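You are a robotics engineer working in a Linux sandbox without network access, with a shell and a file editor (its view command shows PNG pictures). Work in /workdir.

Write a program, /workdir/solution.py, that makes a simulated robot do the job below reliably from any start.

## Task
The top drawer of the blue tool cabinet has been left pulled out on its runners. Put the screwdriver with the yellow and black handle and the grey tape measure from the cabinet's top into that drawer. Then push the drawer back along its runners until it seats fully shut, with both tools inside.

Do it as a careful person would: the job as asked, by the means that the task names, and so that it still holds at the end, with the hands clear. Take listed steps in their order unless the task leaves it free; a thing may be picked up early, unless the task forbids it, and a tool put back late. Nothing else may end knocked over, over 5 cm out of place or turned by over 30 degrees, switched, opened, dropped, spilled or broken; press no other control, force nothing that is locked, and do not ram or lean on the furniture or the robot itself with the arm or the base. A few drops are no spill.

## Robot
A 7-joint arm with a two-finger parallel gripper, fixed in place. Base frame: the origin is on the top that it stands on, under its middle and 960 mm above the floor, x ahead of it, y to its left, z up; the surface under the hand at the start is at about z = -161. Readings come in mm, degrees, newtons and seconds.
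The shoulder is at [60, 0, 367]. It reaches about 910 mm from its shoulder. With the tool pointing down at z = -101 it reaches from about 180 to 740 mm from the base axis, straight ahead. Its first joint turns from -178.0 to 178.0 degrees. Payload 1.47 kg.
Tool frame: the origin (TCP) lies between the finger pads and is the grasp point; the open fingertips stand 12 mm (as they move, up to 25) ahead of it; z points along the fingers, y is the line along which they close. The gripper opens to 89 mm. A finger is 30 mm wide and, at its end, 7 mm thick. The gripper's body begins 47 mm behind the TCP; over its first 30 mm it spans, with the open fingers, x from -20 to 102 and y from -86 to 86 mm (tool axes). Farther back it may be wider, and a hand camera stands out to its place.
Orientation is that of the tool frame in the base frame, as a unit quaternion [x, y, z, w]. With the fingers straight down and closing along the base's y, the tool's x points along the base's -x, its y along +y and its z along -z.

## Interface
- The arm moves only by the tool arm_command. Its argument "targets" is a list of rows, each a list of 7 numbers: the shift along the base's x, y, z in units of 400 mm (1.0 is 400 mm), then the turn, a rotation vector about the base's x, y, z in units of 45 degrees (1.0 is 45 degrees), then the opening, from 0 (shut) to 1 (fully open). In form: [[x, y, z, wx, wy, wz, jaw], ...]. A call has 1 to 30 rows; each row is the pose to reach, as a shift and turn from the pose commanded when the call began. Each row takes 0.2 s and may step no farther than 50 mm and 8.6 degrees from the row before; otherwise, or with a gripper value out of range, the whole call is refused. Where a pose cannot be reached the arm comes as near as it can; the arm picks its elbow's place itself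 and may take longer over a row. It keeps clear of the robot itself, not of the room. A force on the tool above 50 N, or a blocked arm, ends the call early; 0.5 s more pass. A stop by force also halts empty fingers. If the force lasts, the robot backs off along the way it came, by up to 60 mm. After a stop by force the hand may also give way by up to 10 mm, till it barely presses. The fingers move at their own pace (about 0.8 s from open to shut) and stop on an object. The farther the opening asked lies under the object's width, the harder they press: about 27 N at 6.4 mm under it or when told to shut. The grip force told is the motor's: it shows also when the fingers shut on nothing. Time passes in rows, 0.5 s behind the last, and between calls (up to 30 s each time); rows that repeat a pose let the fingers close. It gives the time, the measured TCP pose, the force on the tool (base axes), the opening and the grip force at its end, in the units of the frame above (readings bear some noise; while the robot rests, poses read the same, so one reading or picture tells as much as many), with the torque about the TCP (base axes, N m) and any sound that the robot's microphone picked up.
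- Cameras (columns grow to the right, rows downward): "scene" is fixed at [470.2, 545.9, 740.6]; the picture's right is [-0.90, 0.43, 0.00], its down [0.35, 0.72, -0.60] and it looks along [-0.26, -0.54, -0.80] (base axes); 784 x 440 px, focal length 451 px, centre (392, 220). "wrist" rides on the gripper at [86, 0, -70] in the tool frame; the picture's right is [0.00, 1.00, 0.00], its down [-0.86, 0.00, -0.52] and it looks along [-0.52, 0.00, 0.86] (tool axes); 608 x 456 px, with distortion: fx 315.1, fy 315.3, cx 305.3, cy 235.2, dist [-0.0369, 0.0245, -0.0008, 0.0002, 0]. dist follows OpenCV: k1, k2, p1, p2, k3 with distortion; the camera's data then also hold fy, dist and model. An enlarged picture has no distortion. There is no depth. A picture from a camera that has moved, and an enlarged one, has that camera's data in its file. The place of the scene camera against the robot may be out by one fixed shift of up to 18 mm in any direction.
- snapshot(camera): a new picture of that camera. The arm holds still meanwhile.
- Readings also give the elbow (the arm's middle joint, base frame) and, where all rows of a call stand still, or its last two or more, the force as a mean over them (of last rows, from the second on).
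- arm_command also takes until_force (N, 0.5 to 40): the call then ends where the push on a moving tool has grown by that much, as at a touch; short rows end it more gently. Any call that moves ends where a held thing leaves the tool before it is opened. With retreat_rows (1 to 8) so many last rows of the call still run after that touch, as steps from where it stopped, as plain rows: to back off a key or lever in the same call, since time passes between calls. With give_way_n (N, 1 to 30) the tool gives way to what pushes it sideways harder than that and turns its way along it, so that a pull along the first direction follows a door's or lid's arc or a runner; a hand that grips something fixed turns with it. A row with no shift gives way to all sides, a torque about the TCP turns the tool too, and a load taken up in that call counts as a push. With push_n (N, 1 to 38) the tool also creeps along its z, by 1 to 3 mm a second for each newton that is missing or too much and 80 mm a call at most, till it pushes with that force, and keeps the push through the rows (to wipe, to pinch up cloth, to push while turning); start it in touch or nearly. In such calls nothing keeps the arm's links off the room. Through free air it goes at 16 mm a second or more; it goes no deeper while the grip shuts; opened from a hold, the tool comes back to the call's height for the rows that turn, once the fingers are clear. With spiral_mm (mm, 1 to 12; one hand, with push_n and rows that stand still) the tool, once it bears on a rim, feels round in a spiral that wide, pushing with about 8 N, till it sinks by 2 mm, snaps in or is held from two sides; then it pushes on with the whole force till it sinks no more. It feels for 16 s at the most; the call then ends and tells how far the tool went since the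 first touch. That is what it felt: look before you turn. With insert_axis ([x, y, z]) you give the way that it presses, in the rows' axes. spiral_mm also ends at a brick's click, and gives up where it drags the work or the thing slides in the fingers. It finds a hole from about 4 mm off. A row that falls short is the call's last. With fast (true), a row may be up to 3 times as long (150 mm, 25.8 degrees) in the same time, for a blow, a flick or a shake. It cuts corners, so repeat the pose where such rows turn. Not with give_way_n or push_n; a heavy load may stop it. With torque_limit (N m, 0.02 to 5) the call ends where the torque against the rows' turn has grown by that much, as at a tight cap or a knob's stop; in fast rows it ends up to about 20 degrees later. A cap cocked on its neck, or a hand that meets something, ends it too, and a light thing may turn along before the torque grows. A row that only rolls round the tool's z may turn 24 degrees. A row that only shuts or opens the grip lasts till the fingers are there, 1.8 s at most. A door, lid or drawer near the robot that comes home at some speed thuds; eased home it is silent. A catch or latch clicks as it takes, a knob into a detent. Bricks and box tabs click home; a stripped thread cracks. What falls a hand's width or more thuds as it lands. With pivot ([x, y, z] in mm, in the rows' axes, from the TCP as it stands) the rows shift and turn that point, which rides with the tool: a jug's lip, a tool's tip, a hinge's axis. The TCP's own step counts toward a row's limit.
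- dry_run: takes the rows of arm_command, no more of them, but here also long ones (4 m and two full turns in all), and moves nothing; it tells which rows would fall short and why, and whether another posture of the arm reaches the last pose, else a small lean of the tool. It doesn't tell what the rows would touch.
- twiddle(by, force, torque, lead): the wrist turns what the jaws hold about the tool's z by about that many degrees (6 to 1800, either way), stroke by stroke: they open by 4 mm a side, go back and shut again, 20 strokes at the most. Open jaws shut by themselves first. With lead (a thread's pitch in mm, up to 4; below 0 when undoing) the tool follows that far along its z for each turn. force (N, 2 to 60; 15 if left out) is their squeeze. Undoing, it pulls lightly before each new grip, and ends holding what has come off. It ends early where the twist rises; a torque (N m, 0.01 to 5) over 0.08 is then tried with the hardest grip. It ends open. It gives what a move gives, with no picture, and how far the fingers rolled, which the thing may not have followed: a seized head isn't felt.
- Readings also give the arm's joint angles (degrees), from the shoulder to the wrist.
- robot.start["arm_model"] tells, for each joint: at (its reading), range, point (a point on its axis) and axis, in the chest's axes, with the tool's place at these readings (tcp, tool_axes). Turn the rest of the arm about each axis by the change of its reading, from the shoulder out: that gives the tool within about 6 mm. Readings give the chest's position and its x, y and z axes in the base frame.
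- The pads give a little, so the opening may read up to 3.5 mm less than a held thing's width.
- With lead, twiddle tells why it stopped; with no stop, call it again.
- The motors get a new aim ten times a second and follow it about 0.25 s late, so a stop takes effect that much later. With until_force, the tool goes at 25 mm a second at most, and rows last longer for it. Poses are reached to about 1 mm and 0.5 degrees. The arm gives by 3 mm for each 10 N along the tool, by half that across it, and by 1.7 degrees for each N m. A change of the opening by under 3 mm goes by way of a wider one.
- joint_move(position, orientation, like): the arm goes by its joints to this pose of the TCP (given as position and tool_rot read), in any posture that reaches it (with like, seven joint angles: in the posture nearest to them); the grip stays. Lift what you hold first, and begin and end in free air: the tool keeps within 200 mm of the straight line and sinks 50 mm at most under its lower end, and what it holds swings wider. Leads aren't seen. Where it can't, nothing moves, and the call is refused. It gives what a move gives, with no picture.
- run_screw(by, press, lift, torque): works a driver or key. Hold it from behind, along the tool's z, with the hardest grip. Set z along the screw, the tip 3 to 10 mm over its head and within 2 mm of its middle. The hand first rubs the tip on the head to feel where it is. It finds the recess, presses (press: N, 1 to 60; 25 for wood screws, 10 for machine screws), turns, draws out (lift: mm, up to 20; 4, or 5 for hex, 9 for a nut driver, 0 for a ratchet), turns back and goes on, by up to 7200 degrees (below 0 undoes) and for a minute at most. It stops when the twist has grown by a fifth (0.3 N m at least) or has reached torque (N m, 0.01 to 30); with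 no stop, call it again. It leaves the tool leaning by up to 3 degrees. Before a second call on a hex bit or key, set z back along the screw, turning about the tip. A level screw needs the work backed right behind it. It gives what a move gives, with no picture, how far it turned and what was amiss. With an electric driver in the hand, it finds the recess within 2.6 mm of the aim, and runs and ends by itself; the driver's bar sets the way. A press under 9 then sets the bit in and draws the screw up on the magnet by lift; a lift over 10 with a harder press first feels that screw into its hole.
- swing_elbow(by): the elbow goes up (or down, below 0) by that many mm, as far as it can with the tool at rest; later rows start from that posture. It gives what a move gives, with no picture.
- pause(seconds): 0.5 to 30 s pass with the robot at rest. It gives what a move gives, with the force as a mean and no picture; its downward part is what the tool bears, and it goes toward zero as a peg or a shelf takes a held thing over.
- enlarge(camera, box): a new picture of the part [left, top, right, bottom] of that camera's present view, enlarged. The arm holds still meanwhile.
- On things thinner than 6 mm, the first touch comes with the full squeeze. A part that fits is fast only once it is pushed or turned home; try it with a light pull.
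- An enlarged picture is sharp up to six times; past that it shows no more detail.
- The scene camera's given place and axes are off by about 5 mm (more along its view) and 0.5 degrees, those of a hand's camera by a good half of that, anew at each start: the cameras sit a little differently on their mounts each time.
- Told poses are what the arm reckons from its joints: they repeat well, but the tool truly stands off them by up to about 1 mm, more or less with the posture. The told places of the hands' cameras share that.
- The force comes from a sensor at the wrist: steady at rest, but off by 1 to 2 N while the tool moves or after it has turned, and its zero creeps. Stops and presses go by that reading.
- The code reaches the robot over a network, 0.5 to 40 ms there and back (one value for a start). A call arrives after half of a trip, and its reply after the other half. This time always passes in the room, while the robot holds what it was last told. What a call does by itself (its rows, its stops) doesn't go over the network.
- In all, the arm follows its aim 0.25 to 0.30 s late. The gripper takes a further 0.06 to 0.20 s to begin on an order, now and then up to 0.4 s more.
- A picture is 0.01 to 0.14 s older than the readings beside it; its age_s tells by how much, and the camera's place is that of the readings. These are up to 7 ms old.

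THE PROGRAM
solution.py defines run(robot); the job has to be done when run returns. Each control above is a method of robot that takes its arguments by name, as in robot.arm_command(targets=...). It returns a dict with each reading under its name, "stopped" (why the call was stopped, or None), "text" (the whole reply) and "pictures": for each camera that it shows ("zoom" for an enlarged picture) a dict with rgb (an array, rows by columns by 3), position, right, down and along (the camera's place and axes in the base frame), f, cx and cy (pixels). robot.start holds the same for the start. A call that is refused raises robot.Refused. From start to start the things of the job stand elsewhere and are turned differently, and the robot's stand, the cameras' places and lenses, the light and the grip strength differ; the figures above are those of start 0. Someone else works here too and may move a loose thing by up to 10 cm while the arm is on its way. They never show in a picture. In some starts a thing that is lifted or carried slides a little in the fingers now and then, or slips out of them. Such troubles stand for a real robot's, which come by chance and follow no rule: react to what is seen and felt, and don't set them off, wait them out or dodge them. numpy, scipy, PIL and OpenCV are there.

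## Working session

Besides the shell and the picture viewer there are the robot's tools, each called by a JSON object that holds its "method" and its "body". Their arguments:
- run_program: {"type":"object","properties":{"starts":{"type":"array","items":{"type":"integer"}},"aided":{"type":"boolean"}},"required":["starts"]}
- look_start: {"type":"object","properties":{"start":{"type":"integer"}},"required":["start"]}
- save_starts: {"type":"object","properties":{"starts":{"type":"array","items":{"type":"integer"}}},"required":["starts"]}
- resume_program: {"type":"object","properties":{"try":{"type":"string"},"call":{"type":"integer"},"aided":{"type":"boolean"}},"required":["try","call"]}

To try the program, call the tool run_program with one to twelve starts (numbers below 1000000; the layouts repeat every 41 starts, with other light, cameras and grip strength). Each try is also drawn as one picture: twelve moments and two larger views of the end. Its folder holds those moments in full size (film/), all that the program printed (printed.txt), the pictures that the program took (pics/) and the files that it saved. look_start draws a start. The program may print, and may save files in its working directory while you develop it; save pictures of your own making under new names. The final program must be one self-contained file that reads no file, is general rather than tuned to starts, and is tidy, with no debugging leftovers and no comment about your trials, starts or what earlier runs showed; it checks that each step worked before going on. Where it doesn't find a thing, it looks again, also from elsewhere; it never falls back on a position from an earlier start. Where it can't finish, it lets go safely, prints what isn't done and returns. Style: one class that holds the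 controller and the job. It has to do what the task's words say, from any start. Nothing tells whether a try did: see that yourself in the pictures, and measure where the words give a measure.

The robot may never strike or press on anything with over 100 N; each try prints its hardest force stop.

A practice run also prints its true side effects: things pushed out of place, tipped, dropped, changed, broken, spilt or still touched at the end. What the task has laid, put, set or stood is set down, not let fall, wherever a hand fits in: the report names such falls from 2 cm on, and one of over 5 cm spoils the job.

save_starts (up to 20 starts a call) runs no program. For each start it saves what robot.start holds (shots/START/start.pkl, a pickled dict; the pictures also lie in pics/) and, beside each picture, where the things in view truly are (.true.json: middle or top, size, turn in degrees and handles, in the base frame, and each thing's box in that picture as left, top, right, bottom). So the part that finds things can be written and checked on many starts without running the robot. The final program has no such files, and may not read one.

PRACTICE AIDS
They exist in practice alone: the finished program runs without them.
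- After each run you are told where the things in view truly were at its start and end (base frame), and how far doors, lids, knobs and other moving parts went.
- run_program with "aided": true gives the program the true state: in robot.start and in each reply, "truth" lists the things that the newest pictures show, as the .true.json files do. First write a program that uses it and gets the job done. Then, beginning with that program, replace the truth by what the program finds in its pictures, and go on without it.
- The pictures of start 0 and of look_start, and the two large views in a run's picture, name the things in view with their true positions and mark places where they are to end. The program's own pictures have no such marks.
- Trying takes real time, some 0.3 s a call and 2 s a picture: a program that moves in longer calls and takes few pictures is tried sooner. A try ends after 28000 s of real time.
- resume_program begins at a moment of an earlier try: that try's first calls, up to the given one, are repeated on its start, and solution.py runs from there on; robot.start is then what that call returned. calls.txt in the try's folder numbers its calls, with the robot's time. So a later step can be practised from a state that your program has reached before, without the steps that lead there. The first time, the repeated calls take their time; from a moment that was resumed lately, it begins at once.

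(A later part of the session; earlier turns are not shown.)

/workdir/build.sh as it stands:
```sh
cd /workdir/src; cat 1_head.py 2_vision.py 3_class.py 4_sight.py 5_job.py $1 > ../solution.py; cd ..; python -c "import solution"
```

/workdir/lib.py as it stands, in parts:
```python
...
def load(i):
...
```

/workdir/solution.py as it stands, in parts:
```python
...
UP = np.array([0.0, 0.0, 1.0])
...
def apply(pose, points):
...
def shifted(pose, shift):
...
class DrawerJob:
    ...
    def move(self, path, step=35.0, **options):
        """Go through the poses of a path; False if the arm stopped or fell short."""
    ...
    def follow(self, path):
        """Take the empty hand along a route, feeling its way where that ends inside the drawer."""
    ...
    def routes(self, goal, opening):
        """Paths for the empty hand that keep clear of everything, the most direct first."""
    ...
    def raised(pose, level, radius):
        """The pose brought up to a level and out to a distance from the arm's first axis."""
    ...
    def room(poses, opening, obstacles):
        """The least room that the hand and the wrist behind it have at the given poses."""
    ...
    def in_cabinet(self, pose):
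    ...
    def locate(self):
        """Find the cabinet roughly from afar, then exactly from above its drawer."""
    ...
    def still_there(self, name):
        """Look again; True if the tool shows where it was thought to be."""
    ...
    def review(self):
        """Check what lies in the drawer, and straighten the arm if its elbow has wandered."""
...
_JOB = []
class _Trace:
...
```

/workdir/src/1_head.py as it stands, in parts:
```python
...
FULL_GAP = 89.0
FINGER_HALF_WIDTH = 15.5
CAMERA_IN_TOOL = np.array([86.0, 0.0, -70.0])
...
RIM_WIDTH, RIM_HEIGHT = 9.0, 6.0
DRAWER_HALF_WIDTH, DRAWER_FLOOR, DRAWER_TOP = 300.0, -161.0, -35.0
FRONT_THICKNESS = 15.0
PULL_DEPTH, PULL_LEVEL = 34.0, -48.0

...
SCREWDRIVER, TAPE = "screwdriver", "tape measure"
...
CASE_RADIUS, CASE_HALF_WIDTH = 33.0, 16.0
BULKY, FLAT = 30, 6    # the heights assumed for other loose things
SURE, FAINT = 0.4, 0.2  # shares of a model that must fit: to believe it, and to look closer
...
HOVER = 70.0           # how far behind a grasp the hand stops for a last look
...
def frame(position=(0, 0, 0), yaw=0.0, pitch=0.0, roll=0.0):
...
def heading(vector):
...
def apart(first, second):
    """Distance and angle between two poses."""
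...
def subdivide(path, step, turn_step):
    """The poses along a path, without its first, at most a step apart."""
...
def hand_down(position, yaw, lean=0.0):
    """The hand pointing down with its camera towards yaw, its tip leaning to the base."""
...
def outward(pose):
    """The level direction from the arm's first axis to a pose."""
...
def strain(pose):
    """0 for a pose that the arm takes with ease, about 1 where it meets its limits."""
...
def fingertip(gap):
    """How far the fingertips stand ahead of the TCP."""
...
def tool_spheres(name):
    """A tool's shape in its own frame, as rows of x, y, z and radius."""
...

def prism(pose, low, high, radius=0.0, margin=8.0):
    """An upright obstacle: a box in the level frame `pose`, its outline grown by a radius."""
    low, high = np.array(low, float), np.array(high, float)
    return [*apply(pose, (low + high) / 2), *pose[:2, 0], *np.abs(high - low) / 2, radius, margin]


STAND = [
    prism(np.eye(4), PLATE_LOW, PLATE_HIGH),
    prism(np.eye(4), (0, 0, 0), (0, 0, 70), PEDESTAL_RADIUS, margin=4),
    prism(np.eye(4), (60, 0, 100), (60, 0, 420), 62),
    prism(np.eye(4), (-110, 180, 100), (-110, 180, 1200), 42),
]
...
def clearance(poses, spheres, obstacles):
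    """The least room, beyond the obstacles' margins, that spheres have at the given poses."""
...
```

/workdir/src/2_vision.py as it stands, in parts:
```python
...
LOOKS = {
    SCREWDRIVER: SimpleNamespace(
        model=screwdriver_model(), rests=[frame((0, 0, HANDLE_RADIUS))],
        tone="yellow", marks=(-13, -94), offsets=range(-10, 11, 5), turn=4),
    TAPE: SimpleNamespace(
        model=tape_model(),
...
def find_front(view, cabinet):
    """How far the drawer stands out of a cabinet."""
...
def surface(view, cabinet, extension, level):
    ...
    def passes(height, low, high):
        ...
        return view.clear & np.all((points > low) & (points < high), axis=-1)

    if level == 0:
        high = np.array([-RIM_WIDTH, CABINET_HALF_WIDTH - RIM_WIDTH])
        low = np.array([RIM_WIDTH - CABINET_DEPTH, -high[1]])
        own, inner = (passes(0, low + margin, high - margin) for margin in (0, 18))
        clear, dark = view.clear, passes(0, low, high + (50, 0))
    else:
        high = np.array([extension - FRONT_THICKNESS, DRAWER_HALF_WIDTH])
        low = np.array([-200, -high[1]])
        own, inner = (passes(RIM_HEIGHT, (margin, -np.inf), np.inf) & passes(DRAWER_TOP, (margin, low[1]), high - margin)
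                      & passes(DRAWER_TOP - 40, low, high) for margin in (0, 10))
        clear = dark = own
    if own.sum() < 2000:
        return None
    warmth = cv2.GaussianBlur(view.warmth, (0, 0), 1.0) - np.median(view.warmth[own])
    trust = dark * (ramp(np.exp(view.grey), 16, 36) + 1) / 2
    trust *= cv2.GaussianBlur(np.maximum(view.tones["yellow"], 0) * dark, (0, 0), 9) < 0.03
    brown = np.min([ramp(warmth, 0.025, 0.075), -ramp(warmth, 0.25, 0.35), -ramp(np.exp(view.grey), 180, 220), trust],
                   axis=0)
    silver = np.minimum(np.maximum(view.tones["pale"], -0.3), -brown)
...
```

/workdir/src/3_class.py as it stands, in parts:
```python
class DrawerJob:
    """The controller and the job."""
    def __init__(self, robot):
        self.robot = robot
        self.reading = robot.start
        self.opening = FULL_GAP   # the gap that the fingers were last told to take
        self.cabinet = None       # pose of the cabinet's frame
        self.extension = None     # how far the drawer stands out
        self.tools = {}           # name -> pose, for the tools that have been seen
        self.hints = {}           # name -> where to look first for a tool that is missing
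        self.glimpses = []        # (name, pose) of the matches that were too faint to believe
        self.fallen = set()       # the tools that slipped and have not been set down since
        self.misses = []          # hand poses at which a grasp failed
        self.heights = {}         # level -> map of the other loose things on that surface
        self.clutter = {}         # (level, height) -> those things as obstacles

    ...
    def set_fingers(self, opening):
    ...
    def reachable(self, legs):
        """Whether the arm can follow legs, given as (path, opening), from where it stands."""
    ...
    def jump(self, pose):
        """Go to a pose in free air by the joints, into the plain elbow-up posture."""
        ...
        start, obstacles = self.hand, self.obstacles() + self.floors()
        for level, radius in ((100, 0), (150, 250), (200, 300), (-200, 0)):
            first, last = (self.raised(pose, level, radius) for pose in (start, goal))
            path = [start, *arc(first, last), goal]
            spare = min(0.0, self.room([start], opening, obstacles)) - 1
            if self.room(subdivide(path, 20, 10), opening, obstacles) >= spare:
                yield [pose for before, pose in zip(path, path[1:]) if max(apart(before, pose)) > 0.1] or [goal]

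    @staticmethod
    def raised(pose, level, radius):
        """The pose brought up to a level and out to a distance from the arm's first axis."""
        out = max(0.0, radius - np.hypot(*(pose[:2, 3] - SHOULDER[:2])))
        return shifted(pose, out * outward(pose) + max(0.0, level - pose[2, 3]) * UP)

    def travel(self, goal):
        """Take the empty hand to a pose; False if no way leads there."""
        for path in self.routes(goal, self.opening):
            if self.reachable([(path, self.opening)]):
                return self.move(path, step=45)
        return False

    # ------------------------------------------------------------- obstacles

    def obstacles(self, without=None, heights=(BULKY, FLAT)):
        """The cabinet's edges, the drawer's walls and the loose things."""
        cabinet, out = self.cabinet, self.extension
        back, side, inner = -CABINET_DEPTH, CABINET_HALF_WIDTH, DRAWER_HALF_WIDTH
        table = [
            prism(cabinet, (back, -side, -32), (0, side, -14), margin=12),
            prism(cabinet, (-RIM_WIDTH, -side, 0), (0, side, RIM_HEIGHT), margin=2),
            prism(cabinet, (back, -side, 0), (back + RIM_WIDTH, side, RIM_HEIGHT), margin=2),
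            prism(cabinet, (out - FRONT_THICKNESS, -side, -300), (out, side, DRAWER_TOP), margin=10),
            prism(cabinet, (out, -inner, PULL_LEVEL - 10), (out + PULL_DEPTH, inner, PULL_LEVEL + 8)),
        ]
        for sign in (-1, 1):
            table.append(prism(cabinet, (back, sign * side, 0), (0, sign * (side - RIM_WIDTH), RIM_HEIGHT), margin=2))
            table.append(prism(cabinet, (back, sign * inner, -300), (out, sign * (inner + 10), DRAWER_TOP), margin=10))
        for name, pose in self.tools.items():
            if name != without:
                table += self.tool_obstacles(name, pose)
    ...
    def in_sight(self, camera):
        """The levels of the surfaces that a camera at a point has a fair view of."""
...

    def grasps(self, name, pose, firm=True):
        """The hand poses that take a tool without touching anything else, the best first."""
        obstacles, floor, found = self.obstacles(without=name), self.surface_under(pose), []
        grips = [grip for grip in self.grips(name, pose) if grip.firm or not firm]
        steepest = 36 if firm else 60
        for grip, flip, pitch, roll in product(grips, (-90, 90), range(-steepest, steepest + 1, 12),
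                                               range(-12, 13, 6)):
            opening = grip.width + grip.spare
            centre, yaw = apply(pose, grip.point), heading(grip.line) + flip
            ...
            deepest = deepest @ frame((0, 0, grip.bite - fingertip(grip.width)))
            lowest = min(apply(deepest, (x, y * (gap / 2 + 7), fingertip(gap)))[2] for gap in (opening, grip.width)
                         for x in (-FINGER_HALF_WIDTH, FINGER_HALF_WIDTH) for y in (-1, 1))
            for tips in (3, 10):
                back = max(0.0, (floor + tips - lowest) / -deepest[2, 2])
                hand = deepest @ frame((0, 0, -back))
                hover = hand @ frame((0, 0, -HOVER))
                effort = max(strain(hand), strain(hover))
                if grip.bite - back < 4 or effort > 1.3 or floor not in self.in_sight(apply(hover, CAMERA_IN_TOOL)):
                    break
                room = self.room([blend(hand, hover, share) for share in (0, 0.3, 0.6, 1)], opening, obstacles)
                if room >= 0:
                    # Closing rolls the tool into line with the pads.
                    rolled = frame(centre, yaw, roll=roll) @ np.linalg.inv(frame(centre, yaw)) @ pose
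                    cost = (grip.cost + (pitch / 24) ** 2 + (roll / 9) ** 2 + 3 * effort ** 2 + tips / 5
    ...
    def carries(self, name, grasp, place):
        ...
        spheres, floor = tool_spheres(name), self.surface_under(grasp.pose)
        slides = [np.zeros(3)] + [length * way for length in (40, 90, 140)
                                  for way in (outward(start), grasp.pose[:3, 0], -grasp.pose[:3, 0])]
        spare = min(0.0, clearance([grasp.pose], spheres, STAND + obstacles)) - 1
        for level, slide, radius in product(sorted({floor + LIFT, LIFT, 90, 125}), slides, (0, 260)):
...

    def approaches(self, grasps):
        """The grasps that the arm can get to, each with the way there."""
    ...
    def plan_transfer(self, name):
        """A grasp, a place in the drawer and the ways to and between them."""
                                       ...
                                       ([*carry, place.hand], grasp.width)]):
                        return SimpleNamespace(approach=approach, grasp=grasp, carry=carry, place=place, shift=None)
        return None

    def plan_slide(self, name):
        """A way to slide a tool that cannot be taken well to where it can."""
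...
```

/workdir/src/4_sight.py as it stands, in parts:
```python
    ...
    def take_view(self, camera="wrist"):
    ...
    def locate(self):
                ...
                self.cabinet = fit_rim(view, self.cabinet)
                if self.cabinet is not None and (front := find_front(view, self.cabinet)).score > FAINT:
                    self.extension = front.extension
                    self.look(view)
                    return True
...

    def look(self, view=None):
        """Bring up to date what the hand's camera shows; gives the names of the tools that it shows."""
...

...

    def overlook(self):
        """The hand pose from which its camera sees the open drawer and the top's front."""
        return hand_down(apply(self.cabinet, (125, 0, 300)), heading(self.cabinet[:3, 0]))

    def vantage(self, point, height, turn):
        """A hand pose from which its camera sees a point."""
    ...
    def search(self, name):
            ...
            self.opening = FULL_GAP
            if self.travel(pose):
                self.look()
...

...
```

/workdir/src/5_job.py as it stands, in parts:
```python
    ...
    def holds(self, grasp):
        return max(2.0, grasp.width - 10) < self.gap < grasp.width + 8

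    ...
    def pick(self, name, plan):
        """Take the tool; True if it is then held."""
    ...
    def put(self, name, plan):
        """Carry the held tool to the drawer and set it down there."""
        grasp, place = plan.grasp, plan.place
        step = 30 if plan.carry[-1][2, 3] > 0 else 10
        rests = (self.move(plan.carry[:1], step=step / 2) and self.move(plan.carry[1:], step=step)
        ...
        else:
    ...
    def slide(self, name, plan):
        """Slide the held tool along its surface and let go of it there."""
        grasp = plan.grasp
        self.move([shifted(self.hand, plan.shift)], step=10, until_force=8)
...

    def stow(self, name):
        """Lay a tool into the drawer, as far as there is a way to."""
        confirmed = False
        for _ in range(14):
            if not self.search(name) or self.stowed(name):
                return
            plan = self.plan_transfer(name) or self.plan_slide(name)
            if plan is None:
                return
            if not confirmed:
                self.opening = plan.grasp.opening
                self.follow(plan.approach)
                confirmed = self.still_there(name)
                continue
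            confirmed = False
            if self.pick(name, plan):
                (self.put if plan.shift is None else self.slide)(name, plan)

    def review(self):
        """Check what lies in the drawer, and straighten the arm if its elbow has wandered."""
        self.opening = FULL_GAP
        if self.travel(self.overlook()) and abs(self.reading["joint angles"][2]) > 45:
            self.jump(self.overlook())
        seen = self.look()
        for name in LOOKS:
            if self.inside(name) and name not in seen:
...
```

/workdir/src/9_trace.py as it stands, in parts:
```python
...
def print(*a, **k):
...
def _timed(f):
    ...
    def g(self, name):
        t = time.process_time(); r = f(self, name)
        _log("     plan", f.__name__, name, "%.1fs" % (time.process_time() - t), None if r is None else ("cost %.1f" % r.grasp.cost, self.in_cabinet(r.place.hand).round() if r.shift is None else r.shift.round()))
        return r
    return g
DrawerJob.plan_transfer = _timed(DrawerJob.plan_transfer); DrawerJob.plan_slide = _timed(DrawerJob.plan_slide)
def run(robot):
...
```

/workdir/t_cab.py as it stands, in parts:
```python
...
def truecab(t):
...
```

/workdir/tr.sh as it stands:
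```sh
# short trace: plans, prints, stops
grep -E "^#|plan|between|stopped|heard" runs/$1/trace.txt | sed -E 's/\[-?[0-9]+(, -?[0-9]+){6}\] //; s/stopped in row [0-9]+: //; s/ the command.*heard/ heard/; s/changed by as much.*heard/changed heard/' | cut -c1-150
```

```bash
cd /workdir; cat runs/013_start55/trace.txt | cut -c1-150 | head -50
```

```text
   . arm 1 70.0 [370.6, -283.0, 80.7] F [0.5, -0.2, 0.3] gap 47.9 [-85, 35, 44, 126, -42, 47, 0] 
   . arm 10 72.6 [371.0, -282.8, 131.1] F [-0.1, 0.0, -0.4] gap 47.9 [-90, 28, 51, 127, -35, 52, -5] 
   . arm 1 73.3 [371.0, -282.7, 130.9] F [0.1, 0.0, -0.2] gap 47.9 [-90, 28, 51, 127, -35, 52, -5] 
   . arm 12 76.3 [194.4, -377.7, 300.0] F [-0.3, 0.1, 0.1] gap 88.4 [-117, -16, 44, 134, 13, 59, 9] 
   . snapshot 0
       screw -161 0.70 [  28. -356. -146.] -2
       tape  -161 0.65 [ 381. -287. -145.] -27
     plan plan_transfer tape measure 0.6s ('cost 5.8', array([ 103.,  116., -135.]))
   . arm 9 80.9 [366.7, -316.4, 19.7] F [-0.2, 0.5, 0.1] gap 88.4 [-90, 46, 34, 122, -9, 32, 63] 
   . arm 19 85.2 [367.0, -317.4, -71.3] F [0.0, 0.2, 0.1] gap 88.4 [-84, 61, 27, 114, -13, 26, 62] 
   . snapshot 1
       tape  -161 0.80 [ 382. -278. -145.] 161
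     plan plan_transfer tape measure 0.1s None
     plan plan_slide tape measure 0.5s None
   . arm 11 89.1 [194.0, -377.3, 300.5] F [0.0, 0.5, -0.3] gap 88.4 [-121, -18, 48, 134, 16, 59, 7] 
   . joi 0 90.8 [194.8, -377.9, 299.8] F [0.0, -0.1, -0.1] gap 88.4 [-72, -11, 2, 134, 0, 58, 19] 
   . snapshot 2
       screw -161 0.83 [  29. -356. -146.] -3
       tape  -161 0.71 [ 381. -288. -145.] 165
     plan plan_transfer tape measure 0.1s None
     plan plan_slide tape measure 0.5s None
   . arm 1 93.6 [194.7, -377.6, 299.7] F [0.2, -0.1, -0.1] gap 88.4 [-72, -11, 2, 134, 1, 58, 20] 
   . snapshot 3
       screw -161 0.87 [  31. -357. -146.] -2
       tape  -161 0.68 [ 381. -287. -145.] 152
     plan plan_transfer tape measure 0.5s ('cost 5.9', array([ 103.,  116., -135.]))
   . arm 9 98.1 [365.8, -315.7, 20.3] F [0.1, -0.1, -0.3] gap 88.4 [-63, 39, 10, 122, 26, 35, 39] 
   . arm 19 102.5 [366.7, -316.2, -71.6] F [0.0, 0.3, 0.5] gap 88.4 [-63, 55, 10, 114, 28, 27, 35] 
   . snapshot 4
       tape  -161 0.80 [ 382. -278. -145.] 158
     plan plan_transfer tape measure 0.0s None
     plan plan_slide tape measure 0.5s None
   . arm 11 107.0 [194.5, -378.0, 300.5] F [-0.1, -0.2, 0.0] gap 88.4 [-70, -11, -1, 133, 0, 58, 20] 
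   . snapshot 5
       screw -161 0.81 [  31. -358. -146.] -1
       tape  -161 0.69 [ 382. -288. -145.] 164
   . arm 7 111.0 [193.1, -547.0, 84.3] F [0.0, -0.2, 0.0] gap 0.0 [-76, 39, -1, 105, 1, 36, 14] 
   . arm 22 115.9 [194.1, -546.5, -22.1] F [-0.1, 0.0, 0.2] gap 0.0 [-75, 54, -1, 100, 2, 26, 13] 
   . arm 5 117.5 [193.2, -547.1, -45.8] F [-0.1, -0.3, -0.2] gap 0.0 [-76, 57, -1, 98, 2, 24, 12] 
   . arm 22 122.4 [192.8, -441.9, -44.2] F [-1.6, -5.3, 0.6] gap 0.0 [-72, 47, -1, 123, 4, 9, 14] 
   . arm 22 127.6 [194.9, -327.3, -45.9] F [-2.4, -5.4, 2.7] gap 0.0 [-67, 42, 1, 144, 6, -6, 17] 
   . arm 21 131.0 [196.3, -299.9, -48.0] F [-0.2, -0.3, -0.5] gap 0.0 [-66, 42, 2, 148, 7, -9, 18] stopped in row 15: the force on the tool changed by
   . arm 3 132.2 [196.1, -334.9, -48.0] F [-0.1, 0.1, -0.4] gap 0.0 [-68, 43, 1, 142, 6, -4, 17] 
   . arm 7 134.3 [196.1, -334.8, 169.8] F [0.2, 0.3, 0.4] gap 0.0 [-60, -3, -8, 150, -1, 34, 23] 
# Not done: the tape measure fell into the drawer and could not be laid down again.
cabinet [ 195.4 -252.7] -90.4 220.00000000000006
```

```bash
cd /workdir; python mkresume.py 010_start46
```

```text
010_start46 tape measure call 40
```

{"method": "resume_program", "body": {"try": "010_start46", "call": 40}}

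```text
start 46: the program ran to its end; ended at 212 s after 79 calls; force stops 0; side effects: none; picture: runs/014_start46/film.png
truly, at the start (base frame, mm): cross screwdriver middle [274.0, 167.0, 15.0], turned 4.0 degrees; top tool cabinet drawer middle [100.0, 349.0, -119.0], slid to 220.0 (shut 0.0, open 375.0); tape measure middle [254.0, -42.0, 33.0], turned -14.0 degrees
truly, at the end (base frame, mm): top tool cabinet drawer middle [100.0, 129.0, -119.0], slid to -0.0 (shut 0.0, open 375.0)
truly, parts that move: top tool cabinet drawer slides from 0 (shut) to 375 (open) mm: 220 at the start, -0 to 220.2 on the way, -0 at the end
The tape measure slipped out of the fingers; looking for it.
The tape measure slipped out of the fingers; looking for it.
Both tools are in the drawer and it is shut.
```

```bash
cd /workdir; python mkresume.py 010_start47
```

```text
010_start47 screwdriver call 24
```

{"method": "resume_program", "body": {"try": "010_start47", "call": 24}}

```text
start 47: the program ran to its end; ended at 195 s after 96 calls; force stops 0; side effects: none; picture: runs/015_start47/film.png
truly, at the start (base frame, mm): cross screwdriver middle [177.0, -273.0, 15.0], turned 80.0 degrees; top tool cabinet drawer middle [349.0, -100.0, -119.0], slid to 220.0 (shut 0.0, open 375.0); tape measure middle [217.0, -108.0, 33.0], turned 99.0 degrees; hex key set middle [389.0, -86.0, -147.0], turned 99.0 degrees
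truly, at the end (base frame, mm): top tool cabinet drawer middle [129.0, -100.0, -119.0], slid to -0.0 (shut 0.0, open 375.0)
truly, parts that move: top tool cabinet drawer slides from 0 (shut) to 375 (open) mm: 220 at the start, -0 to 220 on the way, -0 at the end; second tool cabinet drawer slides from 0 (shut) to 375 (open) mm: 0 at the start, 0 to 0 on the way, 0 at the end; third tool cabinet drawer slides from 0 (shut) to 375 (open) mm: 0 at the start, 0 to 0 on the way, 0 at the end
The tape measure slipped out of the fingers; looking for it.
The tape measure slipped out of the fingers; looking for it.
Both tools are in the drawer and it is shut.
```

```bash
cd /workdir; for s in 014_start46 015_start47; do echo == $s; sh tr.sh $s; done
```

```text
== 014_start46
     plan plan_transfer tape measure 0.8s ('cost 5.5', array([ 103., -100., -140.]))
     plan plan_transfer tape measure 0.8s ('cost 5.5', array([ 103., -100., -140.]))
       between tape measure 0.55 [1.6 6. ]
   . arm 10 96.2 [296.8, 327.6, -92.6] F [-0.1, 0.2, 0.0] gap 0.0 the held thing left the tool; the command
# The tape measure slipped out of the fingers; looking for it.
     plan plan_transfer tape measure 0.7s ('cost 5.0', array([ 103.,  -97., -132.]))
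     plan plan_transfer tape measure 0.7s ('cost 5.3', array([ 103., -140., -135.]))
       between tape measure 0.62 [5.8 4.5]
   . arm 10 132.0 [293.4, 340.5, -86.6] F [-0.2, 0.0, 0.0] gap 0.0 the held thing left the tool; the command
# The tape measure slipped out of the fingers; looking for it.
     plan plan_transfer tape measure 0.9s ('cost 5.6', array([ 103., -100., -135.]))
     plan plan_transfer tape measure 0.7s ('cost 5.4', array([  73., -100., -136.]))
       between tape measure 0.55 [4. 6.]
   . arm 13 176.4 [199.3, 320.6, -132.0] F [0.3, -0.2, -3.1] gap 74.0 the force on the tool changed by as much a
   . arm 21 209.4 [217.3, 300.6, -49.1] F [0.2, 0.9, 0.2] gap 0.0 the force on the tool changed heard: click
# Both tools are in the drawer and it is shut.
== 015_start47
     plan plan_transfer screwdriver 0.8s ('cost 3.2', array([ 107.,  151., -129.]))
     plan plan_transfer screwdriver 0.8s ('cost 3.2', array([ 107.,  151., -129.]))
       between screwdriver 0.64 [2.5 1. ]
   . arm 13 78.9 [358.2, 49.0, -127.2] F [0.2, -0.3, 0.0] gap 27.9 the force on the tool changed by as much 
     plan plan_transfer tape measure 0.7s ('cost 1.3', array([ 103., -104., -108.]))
     plan plan_transfer tape measure 0.7s ('cost 1.3', array([ 103., -104., -108.]))
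       between tape measure 0.61 [4.5 5.5]
   . arm 6 108.5 [269.9, -144.7, 100.8] F [-0.3, 0.4, 0.1] gap 0.0 the held thing left the tool; the commande
# The tape measure slipped out of the fingers; looking for it.
     plan plan_transfer tape measure 0.8s ('cost 3.5', array([ 103., -104., -108.]))
     plan plan_transfer tape measure 0.7s ('cost 3.2', array([ 103., -104., -108.]))
       between tape measure 0.59 [3.2 7. ]
   . arm 7 128.8 [356.0, -206.0, 100.8] F [0.3, 0.2, 0.1] gap 0.0 the held thing left the tool; heard: thud
# The tape measure slipped out of the fingers; looking for it.
     plan plan_transfer tape measure 0.8s ('cost 1.8', array([ 103., -180., -108.]))
     plan plan_transfer tape measure 0.8s ('cost 2.2', array([ 104., -144., -108.]))
       between tape measure 0.99 [6. 0.]
   . arm 13 158.1 [354.8, -244.8, -107.8] F [-0.1, -0.1, -2.0] gap 31.9 the force on the tool changed by as much 
   . arm 21 192.0 [300.0, -99.8, -48.1] F [-0.1, 0.1, -0.1] gap 0.0 the force on the tool changed heard: click
# Both tools are in the drawer and it is shut.
```

View /workdir/runs/014_start46/film.png

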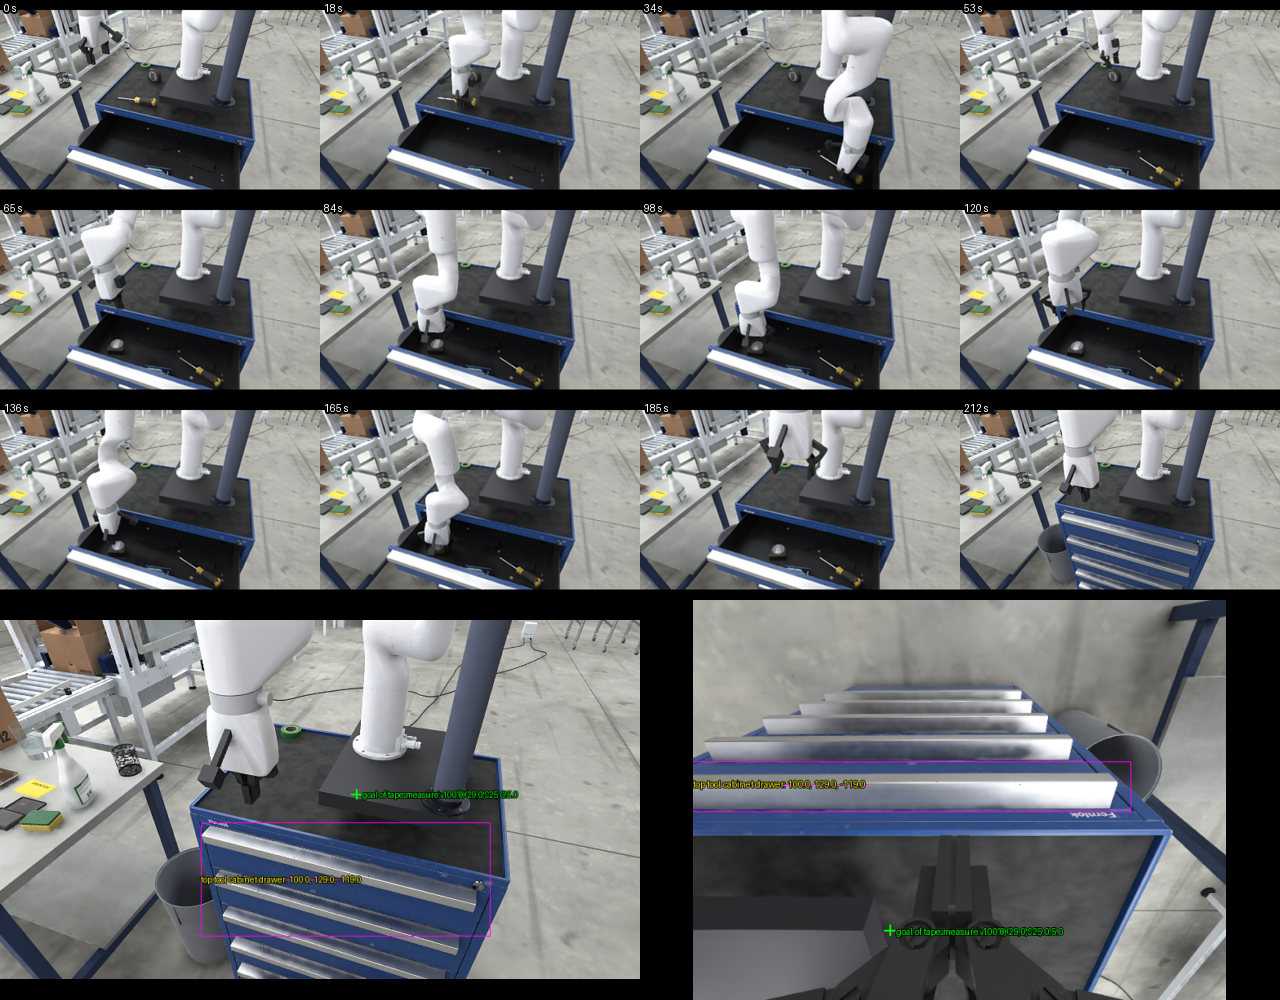

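```bash
cd /workdir; sed -n 1,14p t_cab.py | cut -c1-200; cat > t_drawer.py <<'E'
# offline: which fallen poses in the drawer can be planned
import sys,types,time,pickle
exec(''.join(open('src/%s.py'%n).read() for n in ('1_head','2_vision','3_class','4_sight','5_job')))
from lib import load
def cab(i):
    s,T=load(i); d=T['top tool cabinet drawer']
    c=np.array(d['centre'][:2]); 
    exec(open('t_cab.py').read().split("def one")[0].split('def truecab')[1].join(['def truecab','']),globals())
    return truecab(T)
try: CABS=pickle.load(open('cabs.pkl','rb'))
except Exception:
    CABS=[cab(i) for i in range(40)]; pickle.dump(CABS,open('cabs.pkl','wb'))
def job(C):
    J=DrawerJob(types.SimpleNamespace(start={})); J.cabinet,J.extension=C,220.
    o=J.overlook(); J.reading={'position':o[:3,3],'tool_rot':Rotation.from_matrix(o[:3,:3]).as_quat(),'finger_gap':89}
    J.reachable=lambda legs:True
    box=lambda x,y,yaw,a,b,h:prism(C@frame((x,y,DRAWER_FLOOR),yaw),(-a,-b,0),(a,b,h),margin=6 if h==BULKY else 2)
    J.clutter={(DRAWER_FLOOR,BULKY):[box(139,13,99,55,23,BULKY)],(DRAWER_FLOOR,FLAT):[box(45,185,87,42,14,FLAT),box(-10,28,123,42,14,FLAT)]}
    return J
if __name__=='__main__':
    rng=np.random.default_rng(1); N=int(sys.argv[2]) if len(sys.argv)>2 else 10
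    for kind in sys.argv[1]:
        name,rest={'s':(SCREWDRIVER,0),'u':(TAPE,0),'l':(TAPE,1)}[kind]
        line=kind+' '
        for x in (0,20,40,60,80,110,140,165):
            res=''
            while len(res)<N:
                J=job(CABS[rng.integers(40)])
                pose=J.cabinet@frame((x,rng.uniform(-230,230),DRAWER_FLOOR),rng.uniform(0,360))@LOOKS[name].rests[rest]
                if kind=='s': pose=pose@frame((42,0,0))
                if strain(hand_down(pose[:3,3],heading(outward(pose))))>.5: continue
                if clearance([pose],tool_spheres(name),J.obstacles(heights=[BULKY]))<-6: continue
                J.tools[name]=pose
                res+='T' if J.plan_transfer(name) else 's' if J.plan_slide(name) else 'g' if J.grasps(name,pose) else '-'
            line+=f' {x}:'+''.join(sorted(res))
        print(line,flush=True)
E
export OMP_NUM_THREADS=1; time python t_drawer.py sul 10
```

```text
import time,sys
exec(open('src/1_head.py').read()+open('src/2_vision.py').read())
from lib import load
def truecab(t):
    d=t['top tool cabinet drawer']; a=np.array(d['axis']);a/=np.linalg.norm(a); h=np.array(d['handles'][0])-252*a;h[2]=0
    return frame(h,heading(a))
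def handof(s):
    pose=frame(s['position']);pose[:3,:3]=Rotation.from_quat(s['tool_rot']).as_matrix();return pose
def one(i):
    s,t=load(i);C=truecab(t);t0=time.time()
    v=make_view(s['pictures']['scene'],handof(s),s['finger_gap']);t1=time.time()
    p=find_rim(v);q=fit_rim(v,p);p=p if q is None else q
    opts=[p,p@frame((-CABINET_DEPTH,0,0),180)]
    w=make_view(s['pictures']['wrist'],handof(s),s['finger_gap'])
s  0:------TTTs 20:-----Tgsss 40:--TTTTTTss 60:--TTTTTsss 80:-TTTTTTTTT 110:-TTTTTTTTs 140:TTTTTTTTTg 165:------ssss
u  0:----TTTTTs 20:-TTTTTTsss 40:-TTTTTTTTT 60:TTTTTTTTTT 80:TTTTTTTTTs 110:TTTTTTTTTT 140:TTTTTTTTTg 165:---TTTTTTT
l  0:---------- 20:---------T 40:-----TTTTs 60:--TTTTTTTT 80:-TTTTTTTTT 110:-TTTTTTTTg 140:-----TTTTT 165:----------
real	6m11.637s
user	6m9.036s
sys	0m0.325s
```

```bash
cd /workdir; python mkresume.py 010_start55; cat >> solution.py <<'E'
def run(robot):
    J = DrawerJob(_Trace(robot)); _JOB[:] = [J]
    J.locate()
    C = J.cabinet
    for press in (6, 15):
        p = J.tools[TAPE]; print("tape", J.in_cabinet(p).round(1), round(heading(p[:3, 0])))
        top = p[:3, 3] + 16 * UP + 8 * C[:3, 0]
        hand = frame(top, heading(C[:3, 0]), roll=180) @ frame(pitch=-18) @ frame((15, 0, -25))
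        if J.in_cabinet(hand @ frame((0, 0, -100)))[0] < J.in_cabinet(hand)[0]:
            hand = frame(top, heading(C[:3, 0]), roll=180) @ frame(pitch=18) @ frame((-15, 0, -25))
        hover = hand @ frame((0, 0, -70)); J.opening = 0
        print("room", J.room([hand, hover], 0, J.obstacles(TAPE)))
        J.follow(next(J.routes(hover, 0)))
        J.move([hand @ frame((0, 0, 12))], step=4, until_force=3); print("touch", J.in_cabinet(J.hand).round(1), J.reading["stopped"])
        J.move([shifted(J.hand, 45 * C[:3, 0])], step=4, push_n=press); print("after", J.in_cabinet(J.hand).round(1), J.reading["force"], J.reading["stopped"])
        J.move([J.hand @ frame((0, 0, -30))], step=10); J.move([J.raised(J.hand, 90, 0)], step=10)
        J.review()
    p = J.tools[TAPE]; print("tape", J.in_cabinet(p).round(1), round(heading(p[:3, 0])))
E
```

```text
010_start55 tape measure call 43
```

{"method": "resume_program", "body": {"try": "010_start55", "call": 43}}

```text
start 55: the program ran to its end; ended at 119 s after 25 calls; force stops 0; side effects: tape measure was dropped, not set down; tape measure was let fall 16 cm into its place; picture: runs/016_start55/film.png
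truly, at the start (base frame, mm): cross screwdriver middle [315.0, -58.0, 15.0], turned 28.0 degrees; top tool cabinet drawer middle [200.0, -349.0, -119.0], slid to 220.0 (shut 0.0, open 375.0); tape measure middle [223.0, 135.0, 33.0], turned -106.0 degrees; hex key set middle [214.0, -389.0, -147.0], turned 9.0 degrees
truly, at the end (base frame, mm): cross screwdriver middle [34.0, -395.0, -146.0], turned 0.0 degrees; top tool cabinet drawer middle [200.0, -392.0, -119.0], slid to 262.5 (shut 0.0, open 375.0); tape measure middle [408.0, -366.0, -142.0], turned -164.0 degrees
truly, parts that move: top tool cabinet drawer slides from 0 (shut) to 375 (open) mm: 220 at the start, 220 to 262.5 on the way, 262.5 at the end
tape [  73.3  213.8 -145. ] 16
room -32.87698239901823
touch [118.  213.7 -64.6] stopped in row 8: the force on the tool changed by as much as was asked; the commanded pose now lies on the row's line, as far along as the tool got
after [158.7 213.8 -76. ] [0.2, 0.1, -0.4] None
tape [  79.7  213.9 -145. ] 12
room -26.492069975021955
touch [124.7 213.2 -64.5] stopped in row 8: the force on the tool changed by as much as was asked; the commanded pose now lies on the row's line, as far along as the tool got
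after [167.4 217.5 -73.2] [-4.1, 8.1, 20.5] None
tape [ 115.3  213.8 -145. ] -160
```

```bash
cd /workdir; python mkresume.py 010_start55; cat >> solution.py <<'E'
def run(robot):
    J = DrawerJob(_Trace(robot)); _JOB[:] = [J]
    J.locate()
    C = J.cabinet
    for name, press, shift in ((TAPE, 6, -45 * C[:3, 1]), (TAPE, 15, -45 * C[:3, 1]), (SCREWDRIVER, 6, -30 * C[:3, 0])):
        p = J.tools[name]; print(name, J.in_cabinet(p).round(1), round(heading(p[:3, 0])))
        top = apply(p, (-55 if name == SCREWDRIVER else 0, 0, 0)) + 16 * UP
        found = []
        for yaw, pitch in product(range(0, 360, 30), (0, 12, -12, 24, -24)):
            hand = frame(top, heading(C[:3, 0]) + yaw, roll=180) @ frame(pitch=pitch) @ frame((0, 0, -25))
            hover = hand @ frame((0, 0, -70))
            room = J.room([hand, hover, shifted(hand, shift), shifted(hover, shift)], 0, J.obstacles(name))
            if room > 0 and strain(hand) < .8 and next(J.routes(hover, 0), None): found.append((abs(pitch) - min(room, 10), pitch, hand, hover))
        if not found: print("none"); continue
        _, pitch, hand, hover = min(found, key=lambda f: f[0]); J.opening = 0
        J.follow(next(J.routes(hover, 0)))
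        J.move([hand @ frame((0, 0, 12))], step=4, until_force=3); print("pitch", pitch, "touch", J.in_cabinet(J.hand).round(1), J.reading["stopped"][:30])
        J.move([J.hand] , push_n=press); print("pressed", J.in_cabinet(J.hand).round(1), J.reading["force"])
        J.move([shifted(J.hand, shift)], step=4, push_n=press); print("after", J.in_cabinet(J.hand).round(1), J.reading["force"], J.reading["stopped"])
        J.move([J.hand @ frame((0, 0, -40))], step=10); J.move([J.raised(J.hand, 90, 0)], step=10)
        J.review()
        p = J.tools[name]; print("  ->", J.in_cabinet(p).round(1), round(heading(p[:3, 0])))
E
```

```text
010_start55 tape measure call 43
```

{"method": "resume_program", "body": {"try": "010_start55", "call": 43}}

```text
start 55: the program crashed; ended at 89 s after 9 calls; force stops 0; side effects: none; picture: runs/017_start55/film.png
truly, at the start (base frame, mm): cross screwdriver middle [315.0, -58.0, 15.0], turned 28.0 degrees; top tool cabinet drawer middle [200.0, -349.0, -119.0], slid to 220.0 (shut 0.0, open 375.0); tape measure middle [223.0, 135.0, 33.0], turned -106.0 degrees; hex key set middle [214.0, -389.0, -147.0], turned 9.0 degrees
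truly, at the end (base frame, mm): top tool cabinet drawer middle [200.0, -349.0, -119.0], slid to 220.2 (shut 0.0, open 375.0); tape measure middle [325.0, -343.0, -142.0], turned -165.0 degrees; hex key middle [329.0, -308.0, -159.0], turned -4.0 degrees; hex key middle [228.0, -235.0, -159.0], turned 33.0 degrees; hex key set middle [214.0, -390.0, -147.0], turned 9.0 degrees
truly, parts that move: top tool cabinet drawer slides from 0 (shut) to 375 (open) mm: 220 at the start, 220 to 220.2 on the way, 220.2 at the end
tape measure [  73.3  213.8 -145. ] 16
Traceback (most recent call last):
  File "solution.py", line 1197, in run
    J.move([hand @ frame((0, 0, 12))], step=4, until_force=3); print("pitch", pitch, "touch", J.in_cabinet(J.hand).round(1), J.reading["stopped"][:30])
                                                                                                                             ~~~~~~~~~~~~~~~~~~~~^^^^^
TypeError: 'NoneType' object is not subscriptable
```

```bash
cd /workdir; python - <<'E'
s=open('solution.py').read()
s=s.replace('''for name, press, shift in ((TAPE, 6, -45 * C[:3, 1]), (TAPE, 15, -45 * C[:3, 1]),''','''for name, press, shift in ((TAPE, 0, 0 * UP), (TAPE, 6, 40 * C[:3, 1]), (TAPE, 15, 40 * C[:3, 1]),''')
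s=s.replace('''        J.move([hand @ frame((0, 0, 12))], step=4, until_force=3); print("pitch", pitch, "touch", J.in_cabinet(J.hand).round(1), J.reading["stopped"][:30])''',
'''        if not press or not J.still_there(name):
            J.review(); continue
        J.move([hand @ frame((0, 0, 12))], step=4, until_force=3); print("pitch", pitch, "touch", J.in_cabinet(J.hand).round(1), bool(J.reading["stopped"]))''')
open('solution.py','w').write(s)
E
```

```text
(no output)
```

{"method": "resume_program", "body": {"try": "010_start55", "call": 43}}

```text
start 55: the program ran to its end; ended at 163 s after 45 calls; force stops 0; side effects: none; picture: runs/018_start55/film.png
truly, at the start (base frame, mm): cross screwdriver middle [315.0, -58.0, 15.0], turned 28.0 degrees; top tool cabinet drawer middle [200.0, -349.0, -119.0], slid to 220.0 (shut 0.0, open 375.0); tape measure middle [223.0, 135.0, 33.0], turned -106.0 degrees; hex key set middle [214.0, -389.0, -147.0], turned 9.0 degrees
truly, at the end (base frame, mm): cross screwdriver middle [34.0, -339.0, -146.0], turned 1.0 degrees; top tool cabinet drawer middle [200.0, -349.0, -119.0], slid to 220.1 (shut 0.0, open 375.0); tape measure middle [454.0, -411.0, -145.0], turned 148.0 degrees; hex key set middle [214.0, -390.0, -147.0], turned 9.0 degrees
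truly, parts that move: top tool cabinet drawer slides from 0 (shut) to 375 (open) mm: 220 at the start, 220 to 220.1 on the way, 220.1 at the end
tape measure [ 105.7  150.1 -145. ] 161
tape measure [ 105.7  150.6 -145. ] 158
pitch 0 touch [ 105.8  150.2 -104.8] True
pressed [ 105.8  150.4 -104.8] [-1.1, 0.1, 4.6]
after [ 106.2  191.  -104.9] [-1.8, 0.2, 7.2] None
  -> [ 105.7  191.1 -145. ] 160
tape measure [ 105.7  191.1 -145. ] 160
pitch 0 touch [ 106.2  191.1 -115.7] False
pressed [ 105.1  191.3 -121.9] [0.0, -0.2, 0.1]
after [ 109.6  227.2 -136.9] [-8.6, 0.6, 14.1] None
  -> [ 162.3  259.1 -145. ] 150
screwdriver [ 104.9 -164.5 -145.5] -2
pitch 0 touch [ 103.3 -219.8 -106.3] True
pressed [ 103.2 -220.4 -106.7] [-0.4, 0.5, 2.6]
after [  74.3 -219.2 -104. ] [1.4, 0.2, 5.4] None
  -> [  92.8 -164.5 -145.5] -4
```

```bash
cd /workdir; python - <<'E'
def sub(f,a,b):
    s=open(f).read(); assert s.count(a)==1,(f,a,s.count(a)); open(f,'w').write(s.replace(a,b))
def cut(f,a,b,new):
    s=open(f).read(); i=s.index(a); j=s.index(b,i) if b else len(s); open(f,'w').write(s[:i]+new+s[j:])
H,V,C,S,J=('src/%s.py'%n for n in ('1_head','2_vision','3_class','4_sight','5_job'))
sub(H,'''FRONT_THICKNESS = 15.0
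''','''FRONT_THICKNESS, FULL_EXTENSION = 15.0, 375.0
''')
sub(V,'''        high = np.array([extension - FRONT_THICKNESS, DRAWER_HALF_WIDTH])
        low = np.array([-200, -high[1]])
        own, inner = (passes(RIM_HEIGHT, (margin, -np.inf), np.inf) & passes(DRAWER_TOP, (margin, low[1]), high - margin)
                      & passes(DRAWER_TOP - 40, low, high) for margin in (0, 10))
''','''        low, high = np.array([-200, -DRAWER_HALF_WIDTH]), np.array([FULL_EXTENSION, DRAWER_HALF_WIDTH])
        corner = np.array([extension - FRONT_THICKNESS, DRAWER_HALF_WIDTH])
        own, inner = (passes(RIM_HEIGHT, (margin, -np.inf), np.inf) & passes(DRAWER_TOP - 40, low, corner)
                      & passes(DRAWER_TOP, (margin, low[1]), corner - margin) for margin in (0, 10))
''')
cut(C,'''    @staticmethod
    def grips(''','''    def grasps(''','''    @staticmethod
    def grips(name, pose):
        """Ways to take a tool.

        Each has a point, a line to close along, how far past the point the fingertips should
        and must reach, and whether the tool can be carried so.
        """
        def grip(x, line, width, spare, bite, least, cost, firm=True):
            return SimpleNamespace(point=(x, 0, 0), line=line, width=width, spare=spare, bite=bite, least=least,
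                                   cost=cost, firm=firm)

        if name == SCREWDRIVER:
            across = np.cross(UP, pose[:3, 0])
            return ([grip(x, across, 31, 28, 13, 4, abs(x + 42) / 30) for x in (-42, -55, -28, -68, -15)]
                    + [grip(-85, across, 31, 28, 13, 4, 2.0, False)]
                    + [grip(x, across, 6, 28, 13, 4, 1 + x / 60, False) for x in (20, 40, 60, 80)])
        if lies_flat(pose):
            return [grip(0, apply(frame(yaw=skew), pose[:3, axis]), width + abs(skew) / 4, 17 - abs(skew) / 4,
                         13, -5, cost + abs(skew) / 8)
                    for axis, width, cost in ((0, 72, 2.5), (2, 70, 2.0)) for skew in (0, -16, 16)]
        # An upright case is held so shallowly that, should it slip, it leaves the fingers and isn't dragged.
        return [grip(0, pose[:3, 1], 32, 30, 4, -10, 0.0), grip(0, pose[:3, 0], 72, 17, 13, 4, 3.0)]

''')
sub(C,'''                if grip.bite - back < 4 or effort > 1.3 or floor not in self.in_sight(apply(hover, CAMERA_IN_TOOL)):
''','''                if grip.bite - back < grip.least or effort > 1.3 or not self.sees(hover, floor):
''')
sub(C,'''    @staticmethod
    def surface_under(pose):''','''    def sees(self, hand, level):
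        return level in self.in_sight(apply(hand, CAMERA_IN_TOOL))

    @staticmethod
    def surface_under(pose):''')
sub(C,'''        slides = [np.zeros(3)] + [length * way for length in (40, 90, 140)
                                  for way in (outward(start), grasp.pose[:3, 0], -grasp.pose[:3, 0])]
''','''        ways = (outward(start), grasp.pose[:3, 0], -grasp.pose[:3, 0], self.cabinet[:3, 0])
        slides = [np.zeros(3)] + [length * way for length in (40, 90, 140) for way in ways]
''')
sub(C,'''return SimpleNamespace(approach=approach, grasp=grasp, carry=carry, place=place, shift=None)''',
'''return SimpleNamespace(act=self.put, approach=approach, grasp=grasp, carry=carry, place=place)''')
cut(C,'''    def plan_slide(''',None,'''    def shifts(self, name):
        """Level shifts that bring a tool to where it can be taken well, the best first."""
        pose, spheres = self.tools[name], tool_spheres(name)
        obstacles, found = STAND + self.obstacles(name, [BULKY]), []
        spare = min(0.0, clearance([pose], spheres, obstacles)) - 1
        for turn in range(0, 360, 30):
            for length in (50, 90, 130, 180):
                shift = apply(frame(yaw=heading(pose[:3, 0]) + turn), (length, 0, 0))
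                path = subdivide([pose, shifted(pose, shift)], 10, 10)
                if clearance(path, spheres, obstacles) < spare:
                    break
                if clearance(path[-1:], spheres, obstacles) >= 0 and (grasps := self.grasps(name, path[-1])):
                    found.append((grasps[0].cost + length / 80, shift))
        return [shift for _, shift in sorted(found, key=lambda option: option[0])]

    def nudges(self, name, shift):
        """Poses of the closed hand, leaning the way of a shift: behind a handle or on top of a lying case."""
        pose, obstacles = self.tools[name], self.obstacles(without=name)
        way, found = shift / np.linalg.norm(shift), []
        if name == SCREWDRIVER and abs(way @ pose[:3, 0]) < 0.6:
            touch, stroke = apply(pose, (-42, 0, 0)) - 34 * way - 5 * UP, shift + 10 * way
        elif name == TAPE and lies_flat(pose):
            touch, stroke = pose[:3, 3] + CASE_HALF_WIDTH * UP, shift
        else:
            return []
        for lean, yaw in product((0, 12, 24, 36), range(0, 360, 30)):
            hand = frame(touch, heading(way), lean) @ frame((0, 0, fingertip(0)), yaw, roll=180)
            corners = apply(hand, list(product((-FINGER_HALF_WIDTH, FINGER_HALF_WIDTH), (-7, 7), [fingertip(0)])))
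            hand = shifted(hand, (touch[2] - corners[:, 2].min()) * UP)
            hover = hand @ frame((0, 0, -HOVER))
            effort = max(strain(hand), strain(hover))
            if effort <= 1.3 and self.sees(hover, self.surface_under(pose)):
                found.append(SimpleNamespace(hand=hand, hover=hover, opening=0, width=0, stroke=stroke,
                                             cost=lean / 12 + 3 * effort ** 2))
        return sorted((nudge for nudge in found if self.room(subdivide([nudge.hover, nudge.hand], 20, 10), 0, obstacles) >= 0),
                      key=lambda nudge: nudge.cost)

    def glides(self, name, grasp, approach, shift):
        """Whether the hand can go on from a grasp by a level shift, and draw back there."""
        end = shifted(grasp.hand, shift)
        path = subdivide([grasp.hand, end, end @ frame((0, 0, -HOVER))], 20, 10)
        return (self.room(path, grasp.opening, self.obstacles(without=name)) >= 0
                and self.reachable([([*approach, grasp.hand], grasp.opening), (path, grasp.width)]))

    def plan_shift(self, name):
        """A way to slide or nudge a tool that cannot be taken well to where it can."""
        shifts = self.shifts(name)[:10]
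        for grasp, approach in self.approaches(self.grasps(name, self.tools[name], firm=False)[:25] if shifts else []):
            for shift in shifts:
                if self.glides(name, grasp, approach, shift):
                    return SimpleNamespace(act=self.slide, approach=approach, grasp=grasp, shift=shift)
        for shift in shifts:
            for nudge, approach in self.approaches(self.nudges(name, shift)[:8]):
                if self.glides(name, nudge, approach, nudge.stroke):
                    return SimpleNamespace(act=self.nudge, approach=approach, grasp=nudge, shift=nudge.stroke)
        return None
''')
sub(H,'''def prism(''','''def lies_flat(tape):
    """Whether the tape measure, at a pose, lies on its side."""
    return abs(tape[2, 1]) > 0.5


def prism(''')
sub(S,'''                if self.cabinet is not None and (front := find_front(view, self.cabinet)).score > FAINT:
                    self.extension = front.extension
''','''                if self.cabinet is not None and self.measure_drawer(view):
''')
sub(S,'''    def look(self''','''    def measure_drawer(self, view):
        """Note how far the drawer stands out; False if the view doesn't show it."""
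        front = find_front(view, self.cabinet)
        if front.score > FAINT:
            self.extension = front.extension
        return front.score > FAINT

    def look(self''')
sub(S,'''    def overlook(self):''','''    def overlook(self, out=125):''')
sub(S,'''apply(self.cabinet, (125, 0, 300)), heading(self.cabinet[:3, 0]))

''','''apply(self.cabinet, (out, 0, 300)), heading(self.cabinet[:3, 0]))

''')
sub(J,'''< self.gap < grasp.width + 8''','''< self.gap < grasp.width + 9''')
sub(J,'''        """Carry the held tool to the drawer and set it down there."""
        grasp, place = plan.grasp, plan.place
''','''        """Take the tool, carry it to its place in the drawer and set it down there."""
        if not self.pick(name, plan):
            return
        grasp, place = plan.grasp, plan.place
''')
sub(J,'''        """Slide the held tool along its surface and let go of it there."""
''','''        """Take the tool, slide it along its surface and let go of it there."""
        if not self.pick(name, plan):
            return
''')
sub(J,'''    def stow(self''','''    def nudge(self, name, plan):
        """Sweep the screwdriver, or drag the lying tape measure, along with the closed fingertips."""
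        pose, self.opening = plan.grasp.hand, 0
        if not self.follow(plan.approach):
            return
        if name == SCREWDRIVER:
            if self.move([pose], step=4, until_force=3):
                self.move([shifted(self.hand, plan.shift)], step=4, until_force=4)
        else:
            self.move([pose @ frame((0, 0, 8))], step=4, until_force=3)
            if self.reading["stopped"] and apart(self.hand, pose)[0] < 12:
                self.move([shifted(self.hand, plan.shift)], step=4, push_n=6)
        self.move([self.hand @ frame((0, 0, -HOVER))], step=5, until_force=6)
        self.review()

    def stow(self''')
sub(J,'''self.plan_slide(name)''','''self.plan_shift(name)''')
sub(J,'''        for _ in range(14):''','''        for _ in range(20):''')
sub(J,'''            if not confirmed:
                self.opening = plan.grasp.opening
                self.follow(plan.approach)
                confirmed = self.still_there(name)
                continue
            confirmed = False
            if self.pick(name, plan):
                (self.put if plan.shift is None else self.slide)(name, plan)
''','''            if confirmed:
                plan.act(name, plan)
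                confirmed = False
            else:
                self.opening = plan.grasp.opening
                self.follow(plan.approach)
                confirmed = self.still_there(name)
''')
sub(J,'''        """Check what lies in the drawer, and straighten the arm if its elbow has wandered."""
        self.opening = FULL_GAP
        if self.travel(self.overlook()) and abs(self.reading["joint angles"][2]) > 45:
            self.jump(self.overlook())
        seen = self.look()
''','''        """Check the drawer and what lies in it, and straighten the arm if its elbow has wandered."""
        for pose in (self.overlook(), self.overlook(230)):
            if self.travel(pose) and abs(self.reading["joint angles"][2]) > 45:
                self.jump(pose)
            view = self.take_view()
            if self.measure_drawer(view):
                break
        seen = self.look(view)
''')
sub(C,'''        """Take the empty hand to a pose; False if no way leads there."""
        for path in self.routes(goal, self.opening):
            if self.reachable([(path, self.opening)]):
                return self.move(path, step=45)
        return False
''','''        """Take the empty hand to a pose in free air and open it there; False if no way leads there."""
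        for path in self.routes(goal, self.opening):
            if self.reachable([(path, self.opening)]):
                if not self.move(path, step=45):
                    return False
                if self.opening < FULL_GAP:
                    self.set_fingers(FULL_GAP)
                return True
        return False
''')
sub(S,'''            self.opening = FULL_GAP
            if self.travel(pose):''','''            if self.travel(pose):''')
T='src/9_trace.py'
sub(T,'''self.in_cabinet(r.place.hand).round() if r.shift is None else r.shift.round()))''','''r.act.__name__, self.in_cabinet(r.place.hand).round() if hasattr(r, "place") else r.shift.round()))''')
sub(T,'''DrawerJob.plan_slide = _timed(DrawerJob.plan_slide)''','''DrawerJob.plan_shift = _timed(DrawerJob.plan_shift)''')
sub('t_drawer.py',"""'s' if J.plan_slide(name) else""","""p.act.__name__[0] if (p:=J.plan_shift(name)) else""")
E
sh build.sh 9_trace.py; export OMP_NUM_THREADS=1; time timeout 560 python t_drawer.py ls 8
```

```text
l  0:--TTTggs 20:TTTTTTTg 40:TTTTTTTn 60:TTTTTTTT 80:TTTTTTTT 110:TTTTTTTT 140:-TTTTTTn 165:TTTnnnnn
s  0:----TTTs 20:----TTTs 40:-TTTTTTT 60:TTTTTsss 80:TTTTTTTT 110:TTTTTTTT 140:-TTTTTTT 165:-------s
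real	4m24.088s
user	4m23.718s
sys	0m0.332s
```

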